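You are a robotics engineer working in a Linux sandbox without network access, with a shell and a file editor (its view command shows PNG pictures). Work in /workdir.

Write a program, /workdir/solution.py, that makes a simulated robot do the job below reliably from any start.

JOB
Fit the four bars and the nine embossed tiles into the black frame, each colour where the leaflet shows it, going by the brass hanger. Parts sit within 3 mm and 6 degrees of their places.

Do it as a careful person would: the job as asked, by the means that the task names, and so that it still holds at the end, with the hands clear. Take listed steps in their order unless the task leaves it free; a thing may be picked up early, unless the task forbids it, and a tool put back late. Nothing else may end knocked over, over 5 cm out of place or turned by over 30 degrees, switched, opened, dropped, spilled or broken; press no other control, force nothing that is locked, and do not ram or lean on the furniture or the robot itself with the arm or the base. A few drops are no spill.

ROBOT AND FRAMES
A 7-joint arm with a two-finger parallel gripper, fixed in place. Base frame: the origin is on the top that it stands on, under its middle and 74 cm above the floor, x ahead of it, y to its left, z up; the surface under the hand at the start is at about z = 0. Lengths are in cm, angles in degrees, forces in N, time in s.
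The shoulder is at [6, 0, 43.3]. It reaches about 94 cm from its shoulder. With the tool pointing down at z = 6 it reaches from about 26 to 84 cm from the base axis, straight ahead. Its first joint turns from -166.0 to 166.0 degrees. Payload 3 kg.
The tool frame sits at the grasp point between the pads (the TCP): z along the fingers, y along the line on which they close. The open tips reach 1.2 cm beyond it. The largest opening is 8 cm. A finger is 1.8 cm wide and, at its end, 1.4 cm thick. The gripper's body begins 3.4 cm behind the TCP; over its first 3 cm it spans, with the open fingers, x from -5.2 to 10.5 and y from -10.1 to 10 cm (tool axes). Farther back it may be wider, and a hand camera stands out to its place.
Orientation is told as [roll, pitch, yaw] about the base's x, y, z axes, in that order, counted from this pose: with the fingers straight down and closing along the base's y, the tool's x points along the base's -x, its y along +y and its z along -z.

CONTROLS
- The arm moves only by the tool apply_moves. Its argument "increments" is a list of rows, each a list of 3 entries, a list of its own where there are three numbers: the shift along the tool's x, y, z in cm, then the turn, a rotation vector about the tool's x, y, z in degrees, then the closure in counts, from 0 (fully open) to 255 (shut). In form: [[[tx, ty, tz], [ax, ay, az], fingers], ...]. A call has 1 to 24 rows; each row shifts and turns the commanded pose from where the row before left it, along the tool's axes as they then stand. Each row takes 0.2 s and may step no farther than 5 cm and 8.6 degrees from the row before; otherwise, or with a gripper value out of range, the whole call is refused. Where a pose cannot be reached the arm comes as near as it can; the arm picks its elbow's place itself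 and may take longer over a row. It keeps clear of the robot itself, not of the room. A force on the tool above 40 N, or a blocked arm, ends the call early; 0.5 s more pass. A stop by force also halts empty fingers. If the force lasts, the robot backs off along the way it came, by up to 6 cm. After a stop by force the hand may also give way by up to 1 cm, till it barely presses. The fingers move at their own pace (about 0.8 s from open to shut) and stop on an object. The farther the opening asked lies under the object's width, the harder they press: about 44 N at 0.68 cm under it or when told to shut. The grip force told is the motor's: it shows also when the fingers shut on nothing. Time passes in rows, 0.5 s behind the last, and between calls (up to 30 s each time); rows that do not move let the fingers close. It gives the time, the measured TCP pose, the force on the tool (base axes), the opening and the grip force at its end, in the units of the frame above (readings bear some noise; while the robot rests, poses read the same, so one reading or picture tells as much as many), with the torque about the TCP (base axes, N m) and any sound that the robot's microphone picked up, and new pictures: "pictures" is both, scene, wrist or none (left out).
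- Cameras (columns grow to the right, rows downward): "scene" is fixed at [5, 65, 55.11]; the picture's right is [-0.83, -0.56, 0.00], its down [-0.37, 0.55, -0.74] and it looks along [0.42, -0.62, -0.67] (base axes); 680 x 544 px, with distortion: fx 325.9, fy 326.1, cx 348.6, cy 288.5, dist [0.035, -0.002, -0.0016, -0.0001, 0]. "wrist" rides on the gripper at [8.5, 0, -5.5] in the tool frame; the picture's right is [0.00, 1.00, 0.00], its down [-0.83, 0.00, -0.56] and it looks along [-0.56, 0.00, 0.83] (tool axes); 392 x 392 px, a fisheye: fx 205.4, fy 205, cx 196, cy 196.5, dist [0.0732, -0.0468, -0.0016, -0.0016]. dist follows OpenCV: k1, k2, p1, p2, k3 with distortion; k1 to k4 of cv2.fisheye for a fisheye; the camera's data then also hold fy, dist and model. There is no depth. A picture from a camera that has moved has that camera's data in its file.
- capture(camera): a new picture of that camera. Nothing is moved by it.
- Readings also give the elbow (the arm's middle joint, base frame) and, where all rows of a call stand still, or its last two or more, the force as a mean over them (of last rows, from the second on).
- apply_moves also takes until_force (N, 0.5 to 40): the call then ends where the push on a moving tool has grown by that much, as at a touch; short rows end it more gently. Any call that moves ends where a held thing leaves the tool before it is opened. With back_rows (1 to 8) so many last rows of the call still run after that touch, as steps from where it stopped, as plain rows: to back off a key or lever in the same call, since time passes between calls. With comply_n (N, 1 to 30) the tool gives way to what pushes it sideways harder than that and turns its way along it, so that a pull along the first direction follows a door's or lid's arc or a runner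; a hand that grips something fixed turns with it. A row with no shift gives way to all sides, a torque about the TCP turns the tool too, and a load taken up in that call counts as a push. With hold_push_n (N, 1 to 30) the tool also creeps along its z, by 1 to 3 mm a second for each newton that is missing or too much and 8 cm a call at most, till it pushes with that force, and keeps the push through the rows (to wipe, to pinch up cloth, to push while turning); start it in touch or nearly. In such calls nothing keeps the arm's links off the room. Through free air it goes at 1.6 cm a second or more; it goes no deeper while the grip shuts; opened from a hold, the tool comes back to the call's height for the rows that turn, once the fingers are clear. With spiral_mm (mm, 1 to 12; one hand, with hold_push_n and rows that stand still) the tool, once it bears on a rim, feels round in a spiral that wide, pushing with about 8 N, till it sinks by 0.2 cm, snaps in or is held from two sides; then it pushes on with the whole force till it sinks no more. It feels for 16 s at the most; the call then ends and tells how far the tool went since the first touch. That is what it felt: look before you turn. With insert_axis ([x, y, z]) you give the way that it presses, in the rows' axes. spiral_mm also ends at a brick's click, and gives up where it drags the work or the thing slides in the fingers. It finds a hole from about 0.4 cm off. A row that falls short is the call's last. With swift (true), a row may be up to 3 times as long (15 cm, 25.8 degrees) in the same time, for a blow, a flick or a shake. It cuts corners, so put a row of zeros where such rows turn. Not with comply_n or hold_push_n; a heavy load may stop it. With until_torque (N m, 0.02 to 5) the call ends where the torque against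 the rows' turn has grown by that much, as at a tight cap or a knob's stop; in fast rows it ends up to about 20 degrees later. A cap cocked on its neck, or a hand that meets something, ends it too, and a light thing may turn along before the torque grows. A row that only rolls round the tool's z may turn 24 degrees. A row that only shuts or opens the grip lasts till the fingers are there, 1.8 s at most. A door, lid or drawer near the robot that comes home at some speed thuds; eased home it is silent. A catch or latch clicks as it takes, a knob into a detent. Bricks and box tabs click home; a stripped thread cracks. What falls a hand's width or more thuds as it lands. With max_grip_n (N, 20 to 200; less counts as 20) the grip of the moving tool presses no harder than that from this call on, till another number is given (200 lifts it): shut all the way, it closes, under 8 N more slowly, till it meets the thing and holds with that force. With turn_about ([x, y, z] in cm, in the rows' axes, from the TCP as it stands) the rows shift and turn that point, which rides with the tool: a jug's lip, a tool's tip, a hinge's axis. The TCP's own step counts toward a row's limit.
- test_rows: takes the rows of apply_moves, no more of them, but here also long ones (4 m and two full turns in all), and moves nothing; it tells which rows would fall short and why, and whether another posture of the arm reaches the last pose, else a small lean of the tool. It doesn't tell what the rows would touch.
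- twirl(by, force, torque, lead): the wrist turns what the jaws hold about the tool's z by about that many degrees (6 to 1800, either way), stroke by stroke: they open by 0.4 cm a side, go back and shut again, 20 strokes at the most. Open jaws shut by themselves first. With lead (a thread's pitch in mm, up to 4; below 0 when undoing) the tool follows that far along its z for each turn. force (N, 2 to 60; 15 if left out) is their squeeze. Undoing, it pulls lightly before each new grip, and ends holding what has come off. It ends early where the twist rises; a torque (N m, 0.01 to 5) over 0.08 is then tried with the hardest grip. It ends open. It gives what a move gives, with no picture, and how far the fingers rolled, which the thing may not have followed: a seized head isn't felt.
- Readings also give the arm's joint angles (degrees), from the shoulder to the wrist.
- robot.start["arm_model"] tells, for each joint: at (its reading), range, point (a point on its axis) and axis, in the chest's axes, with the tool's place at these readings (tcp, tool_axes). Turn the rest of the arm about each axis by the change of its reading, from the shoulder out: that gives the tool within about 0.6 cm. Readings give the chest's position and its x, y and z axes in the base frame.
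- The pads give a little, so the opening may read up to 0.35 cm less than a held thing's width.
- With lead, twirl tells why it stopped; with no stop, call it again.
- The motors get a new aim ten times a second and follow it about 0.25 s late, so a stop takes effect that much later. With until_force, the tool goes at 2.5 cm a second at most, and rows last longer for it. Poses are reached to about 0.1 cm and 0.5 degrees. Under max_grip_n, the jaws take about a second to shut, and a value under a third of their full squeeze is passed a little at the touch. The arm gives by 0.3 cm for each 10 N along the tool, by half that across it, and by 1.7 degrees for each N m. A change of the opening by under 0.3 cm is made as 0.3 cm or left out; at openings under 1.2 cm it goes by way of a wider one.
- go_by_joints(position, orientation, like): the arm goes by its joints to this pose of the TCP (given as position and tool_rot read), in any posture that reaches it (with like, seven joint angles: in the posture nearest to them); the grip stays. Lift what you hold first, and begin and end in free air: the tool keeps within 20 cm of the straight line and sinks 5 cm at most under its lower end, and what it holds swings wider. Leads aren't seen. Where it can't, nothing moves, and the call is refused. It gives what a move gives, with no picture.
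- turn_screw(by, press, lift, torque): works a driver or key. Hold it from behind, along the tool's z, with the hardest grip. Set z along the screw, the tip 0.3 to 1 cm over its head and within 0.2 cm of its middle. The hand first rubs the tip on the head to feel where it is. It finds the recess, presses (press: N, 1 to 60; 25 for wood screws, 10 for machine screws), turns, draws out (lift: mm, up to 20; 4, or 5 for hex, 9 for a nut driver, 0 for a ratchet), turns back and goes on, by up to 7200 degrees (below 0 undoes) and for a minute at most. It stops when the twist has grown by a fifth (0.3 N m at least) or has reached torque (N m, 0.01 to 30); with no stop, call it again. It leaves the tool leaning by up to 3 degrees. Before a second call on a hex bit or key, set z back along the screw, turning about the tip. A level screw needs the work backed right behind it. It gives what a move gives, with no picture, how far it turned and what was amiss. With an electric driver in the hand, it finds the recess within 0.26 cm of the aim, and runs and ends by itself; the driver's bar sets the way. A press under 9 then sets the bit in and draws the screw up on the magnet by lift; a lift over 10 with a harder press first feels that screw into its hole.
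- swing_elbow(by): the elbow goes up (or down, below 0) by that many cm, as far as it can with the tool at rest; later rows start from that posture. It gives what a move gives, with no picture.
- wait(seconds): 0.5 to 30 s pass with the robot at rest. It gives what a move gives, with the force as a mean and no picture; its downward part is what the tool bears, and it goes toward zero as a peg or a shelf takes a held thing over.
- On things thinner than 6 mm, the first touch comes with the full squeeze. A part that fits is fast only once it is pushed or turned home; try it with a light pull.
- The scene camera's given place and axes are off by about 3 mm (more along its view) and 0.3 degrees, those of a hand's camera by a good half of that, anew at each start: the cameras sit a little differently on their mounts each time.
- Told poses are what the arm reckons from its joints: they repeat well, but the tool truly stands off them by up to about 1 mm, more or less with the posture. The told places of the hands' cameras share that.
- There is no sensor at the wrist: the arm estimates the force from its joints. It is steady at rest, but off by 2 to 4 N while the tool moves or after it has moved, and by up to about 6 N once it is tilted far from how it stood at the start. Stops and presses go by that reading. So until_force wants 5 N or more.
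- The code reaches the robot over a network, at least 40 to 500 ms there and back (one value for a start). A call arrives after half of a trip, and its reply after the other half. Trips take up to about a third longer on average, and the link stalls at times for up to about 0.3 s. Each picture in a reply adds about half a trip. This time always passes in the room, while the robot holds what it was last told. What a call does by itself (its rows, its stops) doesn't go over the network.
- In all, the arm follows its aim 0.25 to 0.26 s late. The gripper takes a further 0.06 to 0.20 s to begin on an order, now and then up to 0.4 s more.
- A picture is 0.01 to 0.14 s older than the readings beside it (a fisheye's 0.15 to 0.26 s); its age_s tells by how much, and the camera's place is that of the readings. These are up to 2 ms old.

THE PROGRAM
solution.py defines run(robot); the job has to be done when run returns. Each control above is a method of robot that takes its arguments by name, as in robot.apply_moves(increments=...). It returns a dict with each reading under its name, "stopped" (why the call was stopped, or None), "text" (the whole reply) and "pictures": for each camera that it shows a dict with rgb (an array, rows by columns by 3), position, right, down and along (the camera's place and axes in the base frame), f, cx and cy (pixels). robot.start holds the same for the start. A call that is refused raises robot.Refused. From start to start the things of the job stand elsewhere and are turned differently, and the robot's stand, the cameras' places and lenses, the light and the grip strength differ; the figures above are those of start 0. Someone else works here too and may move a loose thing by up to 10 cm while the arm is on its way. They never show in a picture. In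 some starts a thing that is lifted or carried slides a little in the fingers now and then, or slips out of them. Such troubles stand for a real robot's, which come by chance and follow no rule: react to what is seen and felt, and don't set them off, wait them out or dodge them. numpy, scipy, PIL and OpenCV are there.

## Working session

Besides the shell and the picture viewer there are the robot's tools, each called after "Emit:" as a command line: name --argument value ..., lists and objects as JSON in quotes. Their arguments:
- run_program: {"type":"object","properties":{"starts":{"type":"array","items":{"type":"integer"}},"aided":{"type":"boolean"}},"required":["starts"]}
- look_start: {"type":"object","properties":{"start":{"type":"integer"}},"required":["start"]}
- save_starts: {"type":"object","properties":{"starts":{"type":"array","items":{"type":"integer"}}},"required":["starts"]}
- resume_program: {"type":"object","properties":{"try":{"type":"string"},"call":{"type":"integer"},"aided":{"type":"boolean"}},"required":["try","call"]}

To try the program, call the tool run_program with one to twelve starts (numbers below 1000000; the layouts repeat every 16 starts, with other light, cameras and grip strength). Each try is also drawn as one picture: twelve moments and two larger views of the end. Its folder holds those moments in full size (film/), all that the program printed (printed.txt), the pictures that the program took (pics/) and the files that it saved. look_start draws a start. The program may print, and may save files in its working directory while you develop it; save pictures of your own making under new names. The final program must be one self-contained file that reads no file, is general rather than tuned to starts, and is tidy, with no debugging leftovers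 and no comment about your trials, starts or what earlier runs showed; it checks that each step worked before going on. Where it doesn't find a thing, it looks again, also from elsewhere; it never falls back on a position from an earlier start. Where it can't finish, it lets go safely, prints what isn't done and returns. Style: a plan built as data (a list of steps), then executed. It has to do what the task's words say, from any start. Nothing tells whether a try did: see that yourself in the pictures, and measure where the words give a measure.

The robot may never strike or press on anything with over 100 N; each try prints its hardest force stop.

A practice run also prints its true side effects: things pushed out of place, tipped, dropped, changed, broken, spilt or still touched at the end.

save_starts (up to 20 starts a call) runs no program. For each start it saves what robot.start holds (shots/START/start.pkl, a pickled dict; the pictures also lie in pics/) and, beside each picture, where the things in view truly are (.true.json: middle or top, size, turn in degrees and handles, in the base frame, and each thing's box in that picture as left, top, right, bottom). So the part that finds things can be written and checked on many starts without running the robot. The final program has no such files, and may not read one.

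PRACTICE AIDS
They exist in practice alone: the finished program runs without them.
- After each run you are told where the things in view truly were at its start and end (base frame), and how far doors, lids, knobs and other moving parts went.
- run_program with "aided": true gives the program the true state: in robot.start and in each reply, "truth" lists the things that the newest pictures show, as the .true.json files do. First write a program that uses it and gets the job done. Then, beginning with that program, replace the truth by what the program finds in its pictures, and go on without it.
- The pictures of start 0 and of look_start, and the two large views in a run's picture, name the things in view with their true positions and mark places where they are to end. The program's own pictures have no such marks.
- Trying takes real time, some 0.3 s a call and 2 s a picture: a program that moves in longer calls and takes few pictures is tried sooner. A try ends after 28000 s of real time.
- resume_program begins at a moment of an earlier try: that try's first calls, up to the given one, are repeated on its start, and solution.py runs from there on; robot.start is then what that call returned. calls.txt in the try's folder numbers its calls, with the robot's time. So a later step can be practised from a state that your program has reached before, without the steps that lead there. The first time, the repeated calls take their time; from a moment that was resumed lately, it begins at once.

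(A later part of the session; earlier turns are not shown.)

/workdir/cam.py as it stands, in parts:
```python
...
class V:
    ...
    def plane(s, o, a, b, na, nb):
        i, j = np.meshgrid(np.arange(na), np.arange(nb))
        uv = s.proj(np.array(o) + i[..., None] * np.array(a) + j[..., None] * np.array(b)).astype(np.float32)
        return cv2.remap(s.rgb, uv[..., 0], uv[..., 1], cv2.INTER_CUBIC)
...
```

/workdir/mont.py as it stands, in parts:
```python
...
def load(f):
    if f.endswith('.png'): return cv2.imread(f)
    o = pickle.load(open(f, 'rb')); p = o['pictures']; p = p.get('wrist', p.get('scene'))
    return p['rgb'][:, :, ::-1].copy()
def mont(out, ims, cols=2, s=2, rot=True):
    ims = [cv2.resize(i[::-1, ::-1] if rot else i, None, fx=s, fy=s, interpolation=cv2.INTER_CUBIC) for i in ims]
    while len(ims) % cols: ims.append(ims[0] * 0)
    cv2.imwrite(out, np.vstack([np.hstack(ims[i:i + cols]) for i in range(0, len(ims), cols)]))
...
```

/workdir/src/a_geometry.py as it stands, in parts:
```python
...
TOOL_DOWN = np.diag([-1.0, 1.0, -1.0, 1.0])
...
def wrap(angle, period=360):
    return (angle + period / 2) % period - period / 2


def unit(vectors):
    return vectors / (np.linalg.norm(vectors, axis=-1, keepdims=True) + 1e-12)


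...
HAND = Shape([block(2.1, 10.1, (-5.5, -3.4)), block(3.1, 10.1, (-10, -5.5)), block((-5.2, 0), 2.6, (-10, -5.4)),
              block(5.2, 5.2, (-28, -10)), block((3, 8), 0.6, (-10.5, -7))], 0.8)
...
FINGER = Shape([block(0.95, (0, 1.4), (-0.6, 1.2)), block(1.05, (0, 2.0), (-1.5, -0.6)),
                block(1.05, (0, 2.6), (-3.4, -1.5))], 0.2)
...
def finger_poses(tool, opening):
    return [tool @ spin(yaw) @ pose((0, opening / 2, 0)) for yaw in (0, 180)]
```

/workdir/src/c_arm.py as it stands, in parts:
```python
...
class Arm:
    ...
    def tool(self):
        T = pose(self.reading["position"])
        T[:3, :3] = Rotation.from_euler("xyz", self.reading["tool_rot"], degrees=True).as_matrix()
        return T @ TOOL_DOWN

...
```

```bash
cd /workdir; cat src/c_arm.py; cat dev_tail.py; cat cam.py; cat mont.py; cat solution.py | head -80
```

```text
# ---------------------------------------------------------------- the arm

SHOULDER = np.array([6.0, 0.0])
YAW_MIDDLE = 45      # the middle of the wrist's range, counted from the way the arm points
FULL_OPENING = 8.0
SHUT = 0.0


def azimuth(T):
    x, y = T[:2, 3] - SHOULDER
    return np.degrees(np.arctan2(y, x))


def yaw_and_lean(T):
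    """Splits a tool pose's turn into a yaw that the wrist can wind to and the lean that is left."""
    turn = Rotation.from_matrix((T @ TOOL_DOWN)[:3, :3])
    yaw = 2 * np.degrees(np.arctan2(*turn.as_quat()[2:]))
    middle = azimuth(T) + YAW_MIDDLE
    return middle + wrap(yaw - middle), offsets(spin(-yaw) @ T @ TOOL_DOWN)[3:]


def between(start, end, step=4.5, turn=8.0):
    """Tool poses on a straight line after start, up to end."""
    (yaw0, lean0), (yaw1, lean1) = yaw_and_lean(start), yaw_and_lean(end)
    shift = end[:3, 3] - start[:3, 3]
    count = int(max(np.linalg.norm(shift) / step, (abs(yaw1 - yaw0) + np.linalg.norm(lean1 - lean0)) / turn)) + 1
    return [pose(start[:3, 3] + t * shift, (0, 0, yaw0 + t * (yaw1 - yaw0)))
            @ pose(turn=lean0 + t * (lean1 - lean0)) @ TOOL_DOWN for t in np.arange(1, count + 1) / count]


def along(stops, **pace):
    return [T for start, end in zip(stops, stops[1:]) for T in between(start, end, **pace)]


class Arm:
    """Moves the tool to poses in the base frame and keeps the last readings."""

    def __init__(self, robot):
        self.robot = robot
        self.reading = robot.start
        self.aim = self.tool
        self.asked = FULL_OPENING

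    @property
    def tool(self):
        T = pose(self.reading["position"])
        T[:3, :3] = Rotation.from_euler("xyz", self.reading["tool_rot"], degrees=True).as_matrix()
        return T @ TOOL_DOWN

    @property
    def opening(self):
        return self.reading["opening"]

    def rows(self, poses):
        closure = int(round(255 * (1 - self.asked / FULL_OPENING)))
        steps = [offsets(inverse(a) @ b).tolist() for a, b in zip([self.aim] + poses, poses)]
        return [[step[:3], step[3:], closure] for step in steps]

    def reaches(self, stops):
        rows = self.rows(along([self.aim] + stops, step=25, turn=60))
        return "fall short" not in self.robot.test_rows(increments=rows)["text"]

    def move(self, *stops, step=4.5, turn=8.0, rest=0, picture=False, **guards):
        """Goes through the stops and rests for some rows; tells whether it got there."""
        poses = along([self.aim, *stops], step=step, turn=turn)
        poses += (poses[-1:] or [self.aim]) * rest
        while poses:
            batch, poses = poses[:24], poses[24:]
            extra = {"pictures": "wrist"} if picture and not poses else {}
            self.reading = self.robot.apply_moves(increments=self.rows(batch), **guards, **extra)
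            self.aim = batch[-1]
            if self.reading["stopped"] or "out of reach" in self.reading["text"]:
                self.aim = self.tool
                return False
        return True

    def grip(self, opening):
        self.asked = opening
        self.move(rest=1)
        self.move(rest=2)



class _Log:
    def __init__(s, robot):
        s._r = robot; s.start = robot.start; s.Refused = robot.Refused; s.log = [('start', {}, robot.start)]
    def __getattr__(s, name):
        f = getattr(s._r, name)
        def call(**kw):
            try:
                out = f(**kw)
            except s.Refused as e:
                s.log.append((name, kw, 'refused ' + str(e))); print('      !!', len(s.log) - 1, name, 'refused', e); raise
            s.log.append((name, kw, out))
            extra = [l for l in out['text'].split('\n') if l.split(':')[0] not in ('time_s', 'position', 'tool_rot', 'wrist_force', 'moment', 'opening', 'gripper_force', 'joint angles', 'elbow', 'chest position', 'chest axes', 'every row is in reach', 'taken', 'mean force')]
            if extra: print('      ##', len(s.log) - 1, name, ' | '.join(extra)[:170])
            return out
        return call
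_run = run
def run(robot):
    import pickle
    log = _Log(robot)
    try:
        _run(log)
    finally:
        pickle.dump(log.log, open('log.pkl', 'wb'))
import numpy as np, cv2, pickle
from scipy.spatial.transform import Rotation as Rot
class V:
    def __init__(s, p):
        s.rgb = p['rgb']; s.c = np.array(p['position'], float)
        A = np.array([p['right'], p['down'], p['along']], float); u, _, vt = np.linalg.svd(A); s.A = u @ vt
        s.f = np.array([p['f'], p['fy']]); s.o = np.array([p['cx'], p['cy']]); s.k = np.array(p['dist']); s.fish = p['model'] == 'fisheye'
    def proj(s, P, d=None):
        q = (np.asarray(P, float) - s.c) @ s.A.T
        if d is not None: q = (q - d[:3]) @ Rot.from_rotvec(d[3:]).as_matrix()
        k = s.k
        if s.fish:
            r = np.hypot(q[..., 0], q[..., 1]) + 1e-12; t = np.arctan2(r, q[..., 2]); t2 = t * t
            m = t * (1 + t2 * (k[0] + t2 * (k[1] + t2 * (k[2] + t2 * k[3])))) / r
            return q[..., :2] * m[..., None] * s.f + s.o
        x = q[..., 0] / q[..., 2]; y = q[..., 1] / q[..., 2]; r2 = x * x + y * y; m = 1 + r2 * (k[0] + r2 * (k[1] + r2 * k[4]))
        return np.stack([x * m + 2 * k[2] * x * y + k[3] * (r2 + 2 * x * x), y * m + k[2] * (r2 + 2 * y * y) + 2 * k[3] * x * y], -1) * s.f + s.o
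    def ray(s, uv):
        K = np.array([[s.f[0], 0, s.o[0]], [0, s.f[1], s.o[1]], [0, 0, 1]]); uv = np.array(uv, float).reshape(-1, 1, 2)
        q = (cv2.fisheye.undistortPoints(uv, K, s.k) if s.fish else cv2.undistortPoints(uv, K, s.k)).reshape(-1, 2)
        q = np.c_[q, np.ones(len(q))] @ s.A
        return q / np.linalg.norm(q, axis=1)[:, None]
    def hit(s, uv, z):
        r = s.ray(uv); return s.c + r * ((z - s.c[2]) / r[:, 2:])
    def plane(s, o, a, b, na, nb):
        i, j = np.meshgrid(np.arange(na), np.arange(nb))
        uv = s.proj(np.array(o) + i[..., None] * np.array(a) + j[..., None] * np.array(b)).astype(np.float32)
        return cv2.remap(s.rgb, uv[..., 0], uv[..., 1], cv2.INTER_CUBIC)
def lv(f, cam='wrist'): return V(pickle.load(open(f, 'rb'))['pictures'][cam])
import sys, pickle, cv2, numpy as np
def load(f):
    if f.endswith('.png'): return cv2.imread(f)
    o = pickle.load(open(f, 'rb')); p = o['pictures']; p = p.get('wrist', p.get('scene'))
    return p['rgb'][:, :, ::-1].copy()
def mont(out, ims, cols=2, s=2, rot=True):
    ims = [cv2.resize(i[::-1, ::-1] if rot else i, None, fx=s, fy=s, interpolation=cv2.INTER_CUBIC) for i in ims]
    while len(ims) % cols: ims.append(ims[0] * 0)
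    cv2.imwrite(out, np.vstack([np.hstack(ims[i:i + cols]) for i in range(0, len(ims), cols)]))
if __name__ == '__main__':
    mont(sys.argv[1], [load(f) for f in sys.argv[4:]], int(sys.argv[2]), float(sys.argv[3]))
"""Builds the tile panel: four bars and nine tiles go into the frame as the leaflet shows.

Lengths are in cm, angles in degrees, poses are 4 x 4 matrices in the base frame.
"""
import itertools
from dataclasses import dataclass

import cv2
import numpy as np
from scipy.optimize import least_squares, linear_sum_assignment
from scipy.spatial.transform import Rotation

# ---------------------------------------------------------------- poses

TOOL_DOWN = np.diag([-1.0, 1.0, -1.0, 1.0])


def pose(position=(0, 0, 0), turn=(0, 0, 0)):
    """A pose from a position and a rotation vector; both may be stacks."""
    position, turn = np.broadcast_arrays(np.asarray(position, float), np.asarray(turn, float))
    out = np.zeros(position.shape[:-1] + (4, 4))
    out[..., :3, :3] = Rotation.from_rotvec(np.radians(turn)).as_matrix()
    out[..., :3, 3] = position
    out[..., 3, 3] = 1
    return out


def spin(yaw):
    return pose(turn=(0, 0, yaw))


def inverse(T):
    return np.linalg.inv(T)


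def carry(T, points):
    """Points given in the axes of T, seen from outside; T may be a stack."""
    return points @ np.swapaxes(T[..., :3, :3], -1, -2) + T[..., None, :3, 3]


def offsets(T):
    """The six numbers that pose() would make T from."""
    return np.concatenate([T[..., :3, 3], Rotation.from_matrix(T[..., :3, :3]).as_rotvec(degrees=True)], -1)


def heading(T):
    return np.degrees(np.arctan2(T[1, 0], T[0, 0]))


def tilt(T):
    return np.degrees(np.arccos(np.clip(T[2, 2], -1, 1)))


def wrap(angle, period=360):
    return (angle + period / 2) % period - period / 2


def unit(vectors):
    return vectors / (np.linalg.norm(vectors, axis=-1, keepdims=True) + 1e-12)


def tool_pose(position, yaw=0.0, pitch=0.0):
    return pose(position, (0, 0, yaw)) @ pose(turn=(0, pitch, 0)) @ TOOL_DOWN


def raised(T, height):
    return pose((0, 0, height)) @ T


def backed(T, distance):
    """A tool pose drawn back along its fingers."""
    return T @ pose((0, 0, -distance))


# ---------------------------------------------------------------- shapes

class Shape:
    """A solid made of boxes, with sample points along its edges."""

    def __init__(self, boxes, spacing=0.25):
```

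View /workdir/start0/pics/000_scene.png

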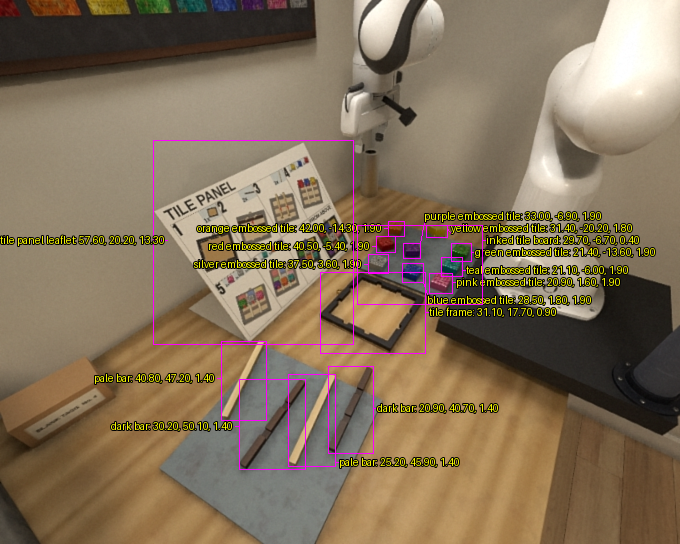

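```bash
cd /workdir; cat > ml.py <<'E'
import sys, pickle, numpy as np
from mont import mont
# ml.py out cols scale run:call,call ...
ims=[]
for a in sys.argv[4:]:
    r,c=a.split(':'); L=pickle.load(open(f'runs/{r}/log.pkl','rb'))
    for i in c.split(','):
        p=L[int(i)][2]['pictures']; p=p.get('wrist',p.get('scene')); ims.append(p['rgb'][:,:,::-1].copy())
mont(sys.argv[1],ims,int(sys.argv[2]),float(sys.argv[3]))
E
python3 ml.py v/a.png 3 1 006_start0:2,3,4,5,6,7,8,9,11; cat meas.py
```

```text
from cam import *
from scipy.optimize import least_squares
from scipy.ndimage import map_coordinates
def frame_geom(o, i, h, sw, sd, sp):
    inner = []
    for k in range(4):
        c, s = np.cos(k*np.pi/2), np.sin(k*np.pi/2)
        pts = [(i,-i),(i,-sp-sw/2),(i+sd,-sp-sw/2),(i+sd,-sp+sw/2),(i,-sp+sw/2),(i,sp-sw/2),(i+sd,sp-sw/2),(i+sd,sp+sw/2),(i,sp+sw/2)]
        inner += [(c*x-s*y, s*x+c*y) for x,y in pts]
    outer = [(o,-o),(o,o),(-o,o),(-o,-o)]
    E = []
    for poly in (outer, inner):
        for a,b in zip(poly, poly[1:]+poly[:1]):
            E += [((*a,0),(*b,0)), ((*a,h),(*b,h)), ((*a,0),(*a,h))]
    B = []
    for k in range(4):
        c, s = np.cos(k*np.pi/2), np.sin(k*np.pi/2)
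        for x0,x1,y0,y1 in [(i+sd,o,-o,o),(i,o,-o,-sp-sw/2),(i,o,-sp+sw/2,sp-sw/2),(i,o,sp+sw/2,o)]:
            p = np.array([(c*x0-s*y0, s*x0+c*y0),(c*x1-s*y1, s*x1+c*y1)])
            B.append([(*p.min(0),0),(*p.max(0),h)])
    return np.array(E,float), np.array(B,float)
def first_hit(o, D, B):
    inv = 1/np.where(np.abs(D)<1e-9,1e-9,D)
    t0 = (B[None,:,0]-o)*inv[:,None]; t1 = (B[None,:,1]-o)*inv[:,None]
    lo = np.minimum(t0,t1).max(-1); hi = np.maximum(t0,t1).min(-1)
    return np.where((lo<hi)&(hi>0), lo, np.inf).min(1)
GAMMA=[1]
def Rz(a): return Rot.from_euler('z',a).as_matrix()
def fit(views, geom, g0, pose0, free_d=True, iters=(6,4,3,2,2), show=None, ymax=245):
    x = np.r_[pose0, g0, np.zeros(6), np.zeros(3*len(views))]; ng=len(g0)
    E0,_ = geom(*g0); idx=[];fr=[]
    for k,(a,b) in enumerate(E0):
        L=np.linalg.norm(b-a); n=max(1,int(L/0.25))
        for t in np.linspace(0.25/L,1-0.25/L,n): idx.append(k); fr.append(t)
    idx=np.array(idx); fr=np.array(fr)[:,None]
    def pts(x,vi):
        E,B = geom(*x[4:4+ng]); P = E[idx,0]*(1-fr)+E[idx,1]*fr; T=E[idx,1]-E[idx,0]; T/=np.linalg.norm(T,axis=1)[:,None]
        R=Rz(x[3]); off=x[:3]+x[10+ng+3*vi:13+ng+3*vi]
        return P@R.T+off, T@R.T, B, R, off
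    for reach in iters:
        obs=[]
        for vi,v in enumerate(views):
            d=x[4+ng:10+ng]; P,T,B,R,off=pts(x,vi)
            uv=v.proj(P,d); t=v.proj(P+0.01*T,d)-uv; t/=np.linalg.norm(t,axis=1)[:,None]; n=np.c_[-t[:,1],t[:,0]]
            c=v.c+d[:3]@v.A; o=(c-off)@R; D=(P-c)@R; L=np.linalg.norm(D,axis=1)
            vis=first_hit(o,D/L[:,None],B)>L-0.05
            side=np.cross(T@R,D); side/=np.linalg.norm(side,axis=1)[:,None]
            hs=[np.isfinite(first_hit(o,D+side*(k*L/205)[:,None],B)) for k in (-3,-.3,.3,3)]
            sil=(hs[0]==hs[1])&(hs[2]==hs[3])&(hs[1]!=hs[2])
            ok=vis&sil&(uv>8).all(1)&(uv[:,0]<384)&(uv[:,1]<ymax)&(np.linalg.norm(uv-196,axis=1)<205)
            s=np.arange(-reach-1,reach+1.01,.25); G=uv[ok,None]+s[None,:,None]*n[ok,None]
            im=255*(v.rgb/255.)**GAMMA[0]
            pr=np.stack([map_coordinates(im[...,ch],[G[...,1],G[...,0]],order=3) for ch in range(3)],-1)
            g=np.linalg.norm(pr[:,8:]-pr[:,:-8],axis=-1); ss=s[4:-4]
            k=np.clip(g.argmax(1),1,len(ss)-2); r=np.arange(len(k))
            a,b,cc=g[r,k-1],g[r,k],g[r,k+1]; sub=np.clip(0.5*(a-cc)/np.minimum(a-2*b+cc,-1e-6),-1,1)
            e=uv[ok]+(ss[k]+.25*sub)[:,None]*n[ok]; good=(b>20/GAMMA[0]**2)&(k>1)&(k<len(ss)-2)
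            obs.append((np.flatnonzero(ok)[good],e[good],n[ok][good]))
        def res(x):
            out=[]
            for vi,(v,(ii,e,n)) in enumerate(zip(views,obs)):
                out.append(((v.proj(pts(x,vi)[0][ii],x[4+ng:10+ng])-e)*n).sum(1))
            return np.concatenate(out+[x[4+ng:7+ng]/.2*.5,x[7+ng:10+ng]/.004*.5,x[10+ng:]/.03*.5,[(x[2]-pose0[2])/.02]])
        r=least_squares(res,x,loss='soft_l1',f_scale=.3); x=r.x
        print(reach,np.round(x[:4],3),np.round(np.degrees(x[3]),2),np.round(x[4:4+ng],3),np.round(x[4+ng:7+ng],3),np.round(np.degrees(x[7+ng:10+ng]),2),'med',np.round(np.median(np.abs(r.fun)),3),len(r.fun))
    print(np.round(x[10+ng:].reshape(-1,3),3))
    if show:
        ims=[]
        for vi,(v,(ii,e,n)) in enumerate(zip(views,obs)):
            im=cv2.resize(v.rgb[:,:,::-1],None,fx=2,fy=2,interpolation=cv2.INTER_CUBIC)
            for p in v.proj(pts(x,vi)[0][ii],x[4+ng:10+ng]): im[int(p[1]*2+1),int(p[0]*2+1)]=(0,255,0)
            ims.append(im)
        while len(ims)%2: ims.append(ims[0]*0)
        cv2.imwrite(show,np.vstack([np.hstack(ims[i:i+2]) for i in range(0,len(ims),2)]))
    return x
def bar_geom(l,w,h,nw,nd,sp):
    poly=[(-l,-h),(l,-h),(l,h),(sp+nw/2,h),(sp+nw/2,h-nd),(sp-nw/2,h-nd),(sp-nw/2,h),(-sp+nw/2,h),(-sp+nw/2,h-nd),(-sp-nw/2,h-nd),(-sp-nw/2,h),(-l,h)]
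    E=[]
    for a,b in zip(poly,poly[1:]+poly[:1]):
        E+=[((a[0],w,a[1]),(b[0],w,b[1])),((a[0],-w,a[1]),(b[0],-w,b[1])),((a[0],-w,a[1]),(a[0],w,a[1]))]
    B=[[(-l,-w,-h),(l,w,h-nd)]]+[[(a,-w,-h),(b,w,h)] for a,b in [(-l,-sp-nw/2),(-sp+nw/2,sp-nw/2),(sp+nw/2,l)]]
    return np.array(E,float),np.array(B,float)
if __name__=='__main__':
    d='runs/003_start0/'
    vs=[lv(d+n+'.pkl') for n in ('fr1','fr2','fr3','fr0','leaf4','leaf3')]
    fit(vs,frame_geom,[8.9,7.5,1.2,1.4,.7,2.7],[30.45,17.7,0,np.radians(2)],show='v/a.png')
    vs=[lv(d+n+'.pkl') for n in ('bar0','bar1','bar2')]
    fit(vs,bar_geom,[8.15,.6,.6,1.4,.6,2.7],[30.2,50.1,1.4,np.radians(-83)],show='v/b.png')
```

View /workdir/v/a.png

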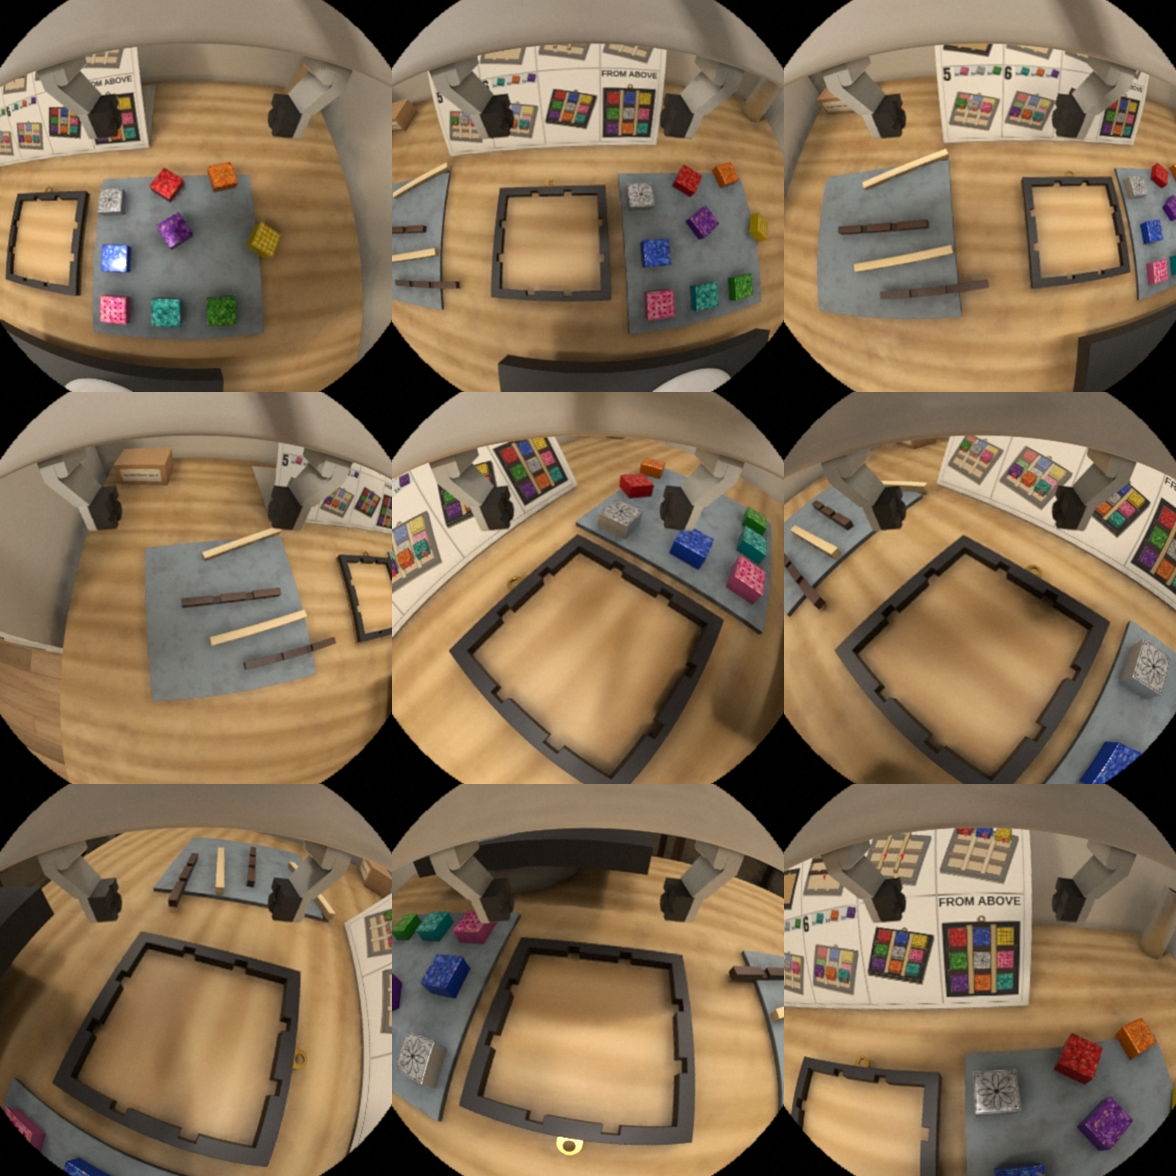

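```bash
cd /workdir; export OMP_NUM_THREADS=1; cat > t1.py <<'E'
import pickle, numpy as np, cv2
from cam import V
np.set_printoptions(precision=2, suppress=True, linewidth=200)
L=pickle.load(open('runs/006_start0/log.pkl','rb'))
r=L[3][2]; print({k:v for k,v in r.items() if k not in('pictures','text','truth')}); print({k:v for k,v in r['pictures']['wrist'].items() if k!='rgb'}); print(r['truth'][:3])
for s in (0,1,2,3,4,5,9,13):
    L=pickle.load(open(f'runs/006_start{s}/log.pkl','rb'))
    T={}
    for i in (2,3,4,5):
        for t in L[i][2]['truth']: T[t['name']]=t
    v=V(L[3][2]['pictures']['wrist']); im=v.rgb.reshape(-1,3).astype(float)
    m=im.min(1); white=np.median(im[m>np.percentile(m,98)],0)
    print(s,'white',white)
    out=[]
    v=V(L[2][2]['pictures']['wrist'])
    for n in sorted(T):
        if 'embossed' not in n: continue
        c=np.array(T[n].get('middle',T[n].get('position')))+[0,0,1.1]
        p=v.plane(c-[1.3,1.3,0],[.2,0,0],[0,.2,0],14,14).reshape(-1,3)
        col=np.median(p,0)/white
        h=cv2.cvtColor(col.astype(np.float32)[None,None],cv2.COLOR_RGB2HSV)[0,0]
        out.append(f'{n[:3]} {h[0]:3.0f} {h[1]:.2f} {h[2]:.2f}')
    print('  ',' |'.join(out))
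E
python3 t1.py
```

```text
{'stopped': None, 'time_s': 5.2, 'position': [32.96, 11.94, 25.0], 'tool_rot': [0.0, 12.1, 0.1], 'wrist_force': [0.6, 1.3, -0.2], 'mean force': [0.43, 1.98, -0.08], 'moment': [-0.27, 0.18, -0.1], 'opening': 7.99, 'gripper_force': 0.0, 'joint angles': [34.5, -18.1, -14.0, 167.2, 0.2, 41.7, 21.3], 'elbow': [5.3, -2.89, 75.79], "joints allow a turn about the tool's z of": [110.0, -270.0], 'chest position': [0.01, -0.0, 43.32], 'chest axes': [[1.0, 0.0, 0.0], [0.0, 1.0, 0.0], [0.0, 0.0, 1.0]]}
{'position': array([25.76, 11.96, 32.22]), 'right': array([-0.,  1.,  0.]), 'down': array([0.93, 0.  , 0.38]), 'along': array([ 0.38,  0.  , -0.93]), 'f': 205.4, 'cx': 196.0, 'cy': 196.5, 'fy': 205.0, 'dist': array([ 0.07, -0.05, -0.  , -0.  ]), 'model': 'fisheye', 'age_s': 0.241}
[{'name': 'tile frame', 'centre': [31.1, 17.7, 0.9], 'size': [17.8, 19.1, 1.8], 'yaw': -88.0, 'tilt': 0, 'foot_top_z': [0.0, 1.8]}, {'name': 'dark bar', 'centre': [20.9, 40.7, 1.4], 'size': [16.3, 1.2, 1.2], 'yaw': -80.0, 'tilt': 0, 'foot_top_z': [0.8, 2.0]}, {'name': 'dark bar', 'centre': [30.2, 50.1, 1.4], 'size': [16.3, 1.2, 1.2], 'yaw': -83.0, 'tilt': 0, 'foot_top_z': [0.8, 2.0]}]
0 white [219. 202. 178.]Traceback (most recent call last):
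  File "/workdir/t1.py", line 18, in <module>
    c=np.array(T[n].get('middle',T[n].get('position')))+[0,0,1.1]
      ~~~~~~~~~~~~~~~~~~~~~~~~~~~~~~~~~~~~~~~~~~~~~~~~~^~~~~~~~~~
TypeError: unsupported operand type(s) for +: 'NoneType' and 'float'
```

```bash
cd /workdir; export OMP_NUM_THREADS=1; sed -i "s/T\[n\].get('middle',T\[n\].get('position'))/T[n]['centre']/; s/^r=L\[3\].*/r=L[3][2]; p=r['pictures']['wrist']; print([list(p[k]) for k in ('position','right','down')])/" t1.py; python3 t1.py; python3 ml.py v/a.png 4 1 006_start{1,2,3,4,5,9,13}:3 006_start9:2
```

```text
[[np.float64(25.76), np.float64(11.96), np.float64(32.22)], [np.float64(-0.003), np.float64(1.0), np.float64(0.0002)], [np.float64(0.9265), np.float64(0.0028), np.float64(0.3764)]]
0 white [219. 202. 178.]
   blu 222 0.45 1.43 |gre 105 0.69 0.42 |ora  27 0.81 0.87 |pin 327 0.47 1.12 |pur 273 0.61 0.62 |red 359 0.70 0.90 |sil 219 0.11 0.89 |tea 183 0.66 0.68 |yel  49 0.77 0.65
1 white [213. 189. 167.]
   blu 227 0.68 1.21 |gre 108 0.61 0.51 |ora  27 0.75 0.92 |pin 328 0.44 1.15 |pur 269 0.58 1.34 |red 359 0.71 0.77 |sil 227 0.07 0.82 |tea 182 0.64 0.67 |yel  49 0.88 0.50
2 white [238. 224. 206.]
   blu 228 0.69 0.61 |gre   0 0.00 0.00 |ora   0 0.00 0.00 |pin   0 0.00 0.00 |pur   0 0.00 0.00 |red   0 0.00 0.00 |sil 236 0.03 0.61 |tea   0 0.00 0.00 |yel   0 0.00 0.00
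3 white [199. 186. 172.]
   blu 227 0.72 0.88 |gre 108 0.64 0.43 |ora  27 0.80 0.80 |pin 326 0.45 1.12 |pur 267 0.50 1.33 |red 359 0.71 0.88 |sil 219 0.08 0.77 |tea 181 0.66 0.70 |yel  50 0.88 0.52
4 white [244. 216. 187.]
   blu 228 0.69 0.97 |gre 103 0.72 0.33 |ora  26 0.82 0.64 |pin 328 0.48 0.95 |pur 270 0.61 0.78 |red 360 0.72 0.71 |sil 269 0.03 0.52 |tea 182 0.65 0.52 |yel  50 0.82 0.58
5 white [250. 228. 198.]
   blu 227 0.68 0.95 |gre   0 0.00 0.00 |ora   0 0.00 0.00 |pin   0 0.00 0.00 |pur   0 0.00 0.00 |red   0 0.00 0.00 |sil 228 0.04 0.63 |tea   0 0.00 0.00 |yel   0 0.00 0.00
9 white [199. 181. 172.]
   blu 228 0.70 0.72 |gre   0 0.00 0.00 |ora   0 0.00 0.00 |pin   0 0.00 0.00 |pur   0 0.00 0.00 |red   2 0.73 0.54 |sil 228 0.07 0.65 |tea   0 0.00 0.00 |yel   0 0.00 0.00
13 white [232. 211. 185.]
   blu   0 0.00 0.00 |gre   0 0.00 0.00 |ora   0 0.00 0.00 |pin   0 0.00 0.00 |pur   0 0.00 0.00 |red   0 0.00 0.00 |sil   0 0.00 0.00 |tea   0 0.00 0.00 |yel   0 0.00 0.00
```

View /workdir/v/a.png

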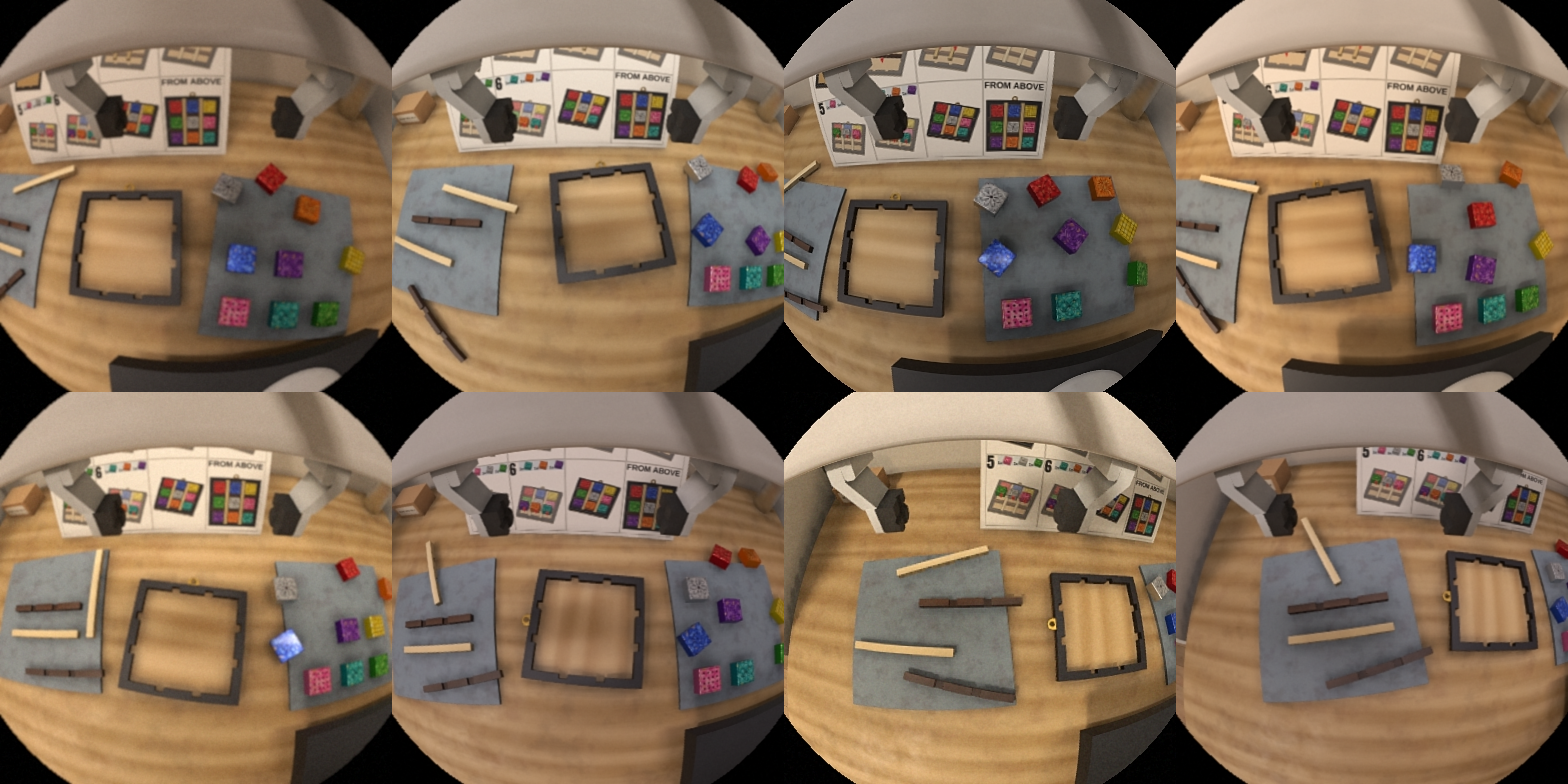

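```bash
cd /workdir; export OMP_NUM_THREADS=1; cat > src/b_vision.py <<'E'

# ---------------------------------------------------------------- pictures

HUES = {"red": (0, 0.5), "orange": (26, 0.66), "yellow": (50, 0.6), "green": (106, 0.4), "teal": (182, 0.42),
        "blue": (227, 0.42), "purple": (270, 0.33), "pink": (327, 0.28)}     # hue, least saturation
COLOURS = [*HUES, "silver"]


def above(values, level, softness):
    return np.clip(0.5 + (values - level) / (2 * softness), 0, 1)


def blur(image, width):
    return cv2.GaussianBlur(image, (0, 0), width)


def sample(image, pixels):
    """The image's values at any stack of (column, row) places."""
    pixels = np.asarray(pixels, np.float32)
    flat = np.resize(pixels, (-(-pixels.size // 2048), 1024, 2))
    values = cv2.remap(image, flat, None, cv2.INTER_LINEAR).reshape((-1,) + image.shape[2:])
    return values[:pixels.size // 2].reshape(pixels.shape[:-1] + image.shape[2:])


def grid(xs, ys, z=0.0):
    return np.stack(np.broadcast_arrays(np.asarray(xs)[:, None], np.asarray(ys)[None], z), -1)


class Camera:
    """What is learnt about the hand camera in a run: its colour cast and the error of its told place."""

    def __init__(self):
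        self.white = np.ones(3, np.float32)
        self.error = np.zeros(6)

    def balance(self, views):
        """Takes the brightest neutral area, the leaflet's paper, for white."""
        pixels = np.concatenate([view.raw[view.clear > 0] for view in views])
        least = pixels.min(1)
        self.white = np.median(pixels[least >= np.percentile(least, 98.5)], 0)


class View:
    """One fisheye picture of the hand camera."""

    def __init__(self, camera, picture, tool, opening):
        self.camera, self.tool = camera, tool
        self.raw = picture["rgb"].astype(np.float32) / 255
        self.linear = self.raw ** 1.8
        self.told = pose(picture["position"])
        axes = np.transpose([picture[name] for name in ("right", "down", "along")])
        self.told[:3, :3] = Rotation.from_matrix(axes).as_matrix()
        self.focal = np.array([picture["f"], picture["fy"]])
        self.middle = np.array([picture["cx"], picture["cy"]])
        self.angles = np.linspace(0, 1.3, 600)
        self.radii = self.angles * np.polyval([*picture["dist"][3::-1], 1], self.angles ** 2)
        self.clear = self.free_pixels(opening)
        self.maps = {}

    @property
    def pose(self):
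        return self.told @ pose(*self.camera.error.reshape(2, 3))

    def project(self, points, camera_pose=None):
        T = self.pose if camera_pose is None else camera_pose
        seen = (points - T[:3, 3]) @ T[:3, :3]
        aside = np.hypot(seen[..., 0], seen[..., 1]) + 1e-9
        radius = np.interp(np.arctan2(aside, seen[..., 2]), self.angles, self.radii, right=9)
        return seen[..., :2] * (radius / aside)[..., None] * self.focal + self.middle

    def rays(self, pixels):
        aside = (pixels - self.middle) / self.focal
        angle = np.interp(np.linalg.norm(aside, axis=-1, keepdims=True), self.radii, self.angles)
        return np.concatenate([unit(aside) * np.sin(angle), np.cos(angle)], -1) @ self.pose[:3, :3].T

    def cast(self, solids, pixels):
        """For each pixel: how far off the nearest of the (shape, pose) solids is, and which face of which."""
        rays, eye = self.rays(pixels).reshape(-1, 3), self.pose[:3, 3]
        depth, face = np.full(len(rays), np.inf), np.full(len(rays), -1.0)
        for number, (shape, T) in enumerate(solids, 1):
            far, which = shape.cast((eye - T[:3, 3]) @ T[:3, :3], rays @ T[:3, :3])
            face = np.where(far < depth, 10000 * number + which, face)
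            depth = np.minimum(far, depth)
        return depth.reshape(pixels.shape[:-1]), face.reshape(pixels.shape[:-1])

    def free_pixels(self, opening):
        """1 where the picture shows the room, 0 on the hand and outside the lens's circle."""
        rows, columns = self.raw.shape[:2]
        pixels = grid(np.arange(0.5, rows, 2), np.arange(0.5, columns, 2))[..., 1::-1]
        hand = [(HAND, self.tool)] + [(FINGER, T) for T in finger_poses(self.tool, opening)]
        free = np.isinf(self.cast(hand, pixels)[0]) & (np.linalg.norm((pixels - self.middle) / self.focal, axis=-1) < 1.03)
        free = cv2.resize(free.astype(np.float32), (columns, rows), interpolation=cv2.INTER_NEAREST)
        return cv2.erode(free, np.ones((5, 5)), borderValue=0)

    def shows(self, pixels):
        return sample(self.clear, pixels) > 0.99

    def likeness(self, kind):
        """For each pixel, from 0 to 1: how much it looks like that kind of thing."""
        if kind not in self.maps:
            rgb = blur(self.raw, 0.7) / self.camera.white
            hue, saturation, value = cv2.split(cv2.cvtColor(rgb, cv2.COLOR_RGB2HSV))
            if kind in HUES:
                middle, least = HUES[kind]
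                like = above(-np.abs(wrap(hue - middle)), -13 if middle < 60 else -22, 4) * above(saturation, least, 0.06)
            elif kind == "silver":
                like = above(-saturation, -0.13, 0.04) * above(value, 0.35, 0.1)
            elif kind == "paper":
                like = above(-saturation, -0.1, 0.05) * above(value, 0.65, 0.1)
            elif kind == "pale":
                like = above(rgb[..., 1], 0.9, 0.4) * above(-np.abs(hue - 40), -22, 6)
            else:
                like = above(-value, -0.45, 0.25)
            self.maps[kind] = like.astype(np.float32)
        return self.maps[kind]
E
cat > lib.py <<'E'
import pickle, glob, sys, time
import numpy as np
exec(''.join(open(f).read() for f in sorted(glob.glob('/workdir/src/*.py'))))
np.set_printoptions(precision=2, suppress=True, linewidth=200)
def log(r): return pickle.load(open(glob.glob(f'/workdir/runs/{r}')[0]+'/log.pkl','rb'))
def toolof(r):
    T = pose(r["position"]); T[:3, :3] = Rotation.from_euler("xyz", r["tool_rot"], degrees=True).as_matrix(); return T @ TOOL_DOWN
def viewof(cam, r): return View(cam, r['pictures']['wrist'], toolof(r), r['opening'])
def tile_images(ims, cols, out):
    ims=list(ims)
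    while len(ims)%cols: ims.append(ims[0]*0)
    cv2.imwrite(out, np.vstack([np.hstack(ims[i:i+cols]) for i in range(0,len(ims),cols)]))
def u8(a):
    a=(np.clip(a,0,1)*255).astype(np.uint8)
    return np.dstack([a]*3) if a.ndim==2 else a[:,:,::-1].copy()
E
cat > t2.py <<'E'
from lib import *
ims=[]
for s in (1,3,9,13):
    L=log(f'006_start{s}'); cam=Camera(); t=time.time(); vs=[viewof(cam,L[i][2]) for i in (2,3,4,5)]; cam.balance(vs); print(time.time()-t,cam.white*255)
    vs.sort(key=lambda v:v.tool[1,3]); v=vs[1]
    for a in (v.raw/cam.white*0.85*(0.5+0.5*v.clear[...,None]), np.dstack([v.likeness('orange'),v.likeness('silver'),v.likeness('blue')]), np.dstack([vs[2].likeness('pale'),vs[2].likeness('paper'),vs[2].likeness('dark')])):
        ims.append(u8(a)[::-1,::-1])
tile_images(ims[0::3]+ims[1::3]+ims[2::3],4,'v/a.png')
E
python3 t2.py
```

```text
0.6141948699951172 [223. 198. 175.]
0.5846176147460938 [205. 191. 177.]
0.5964720249176025 [196. 178. 169.]
0.6089239120483398 [201. 182. 154.]
```

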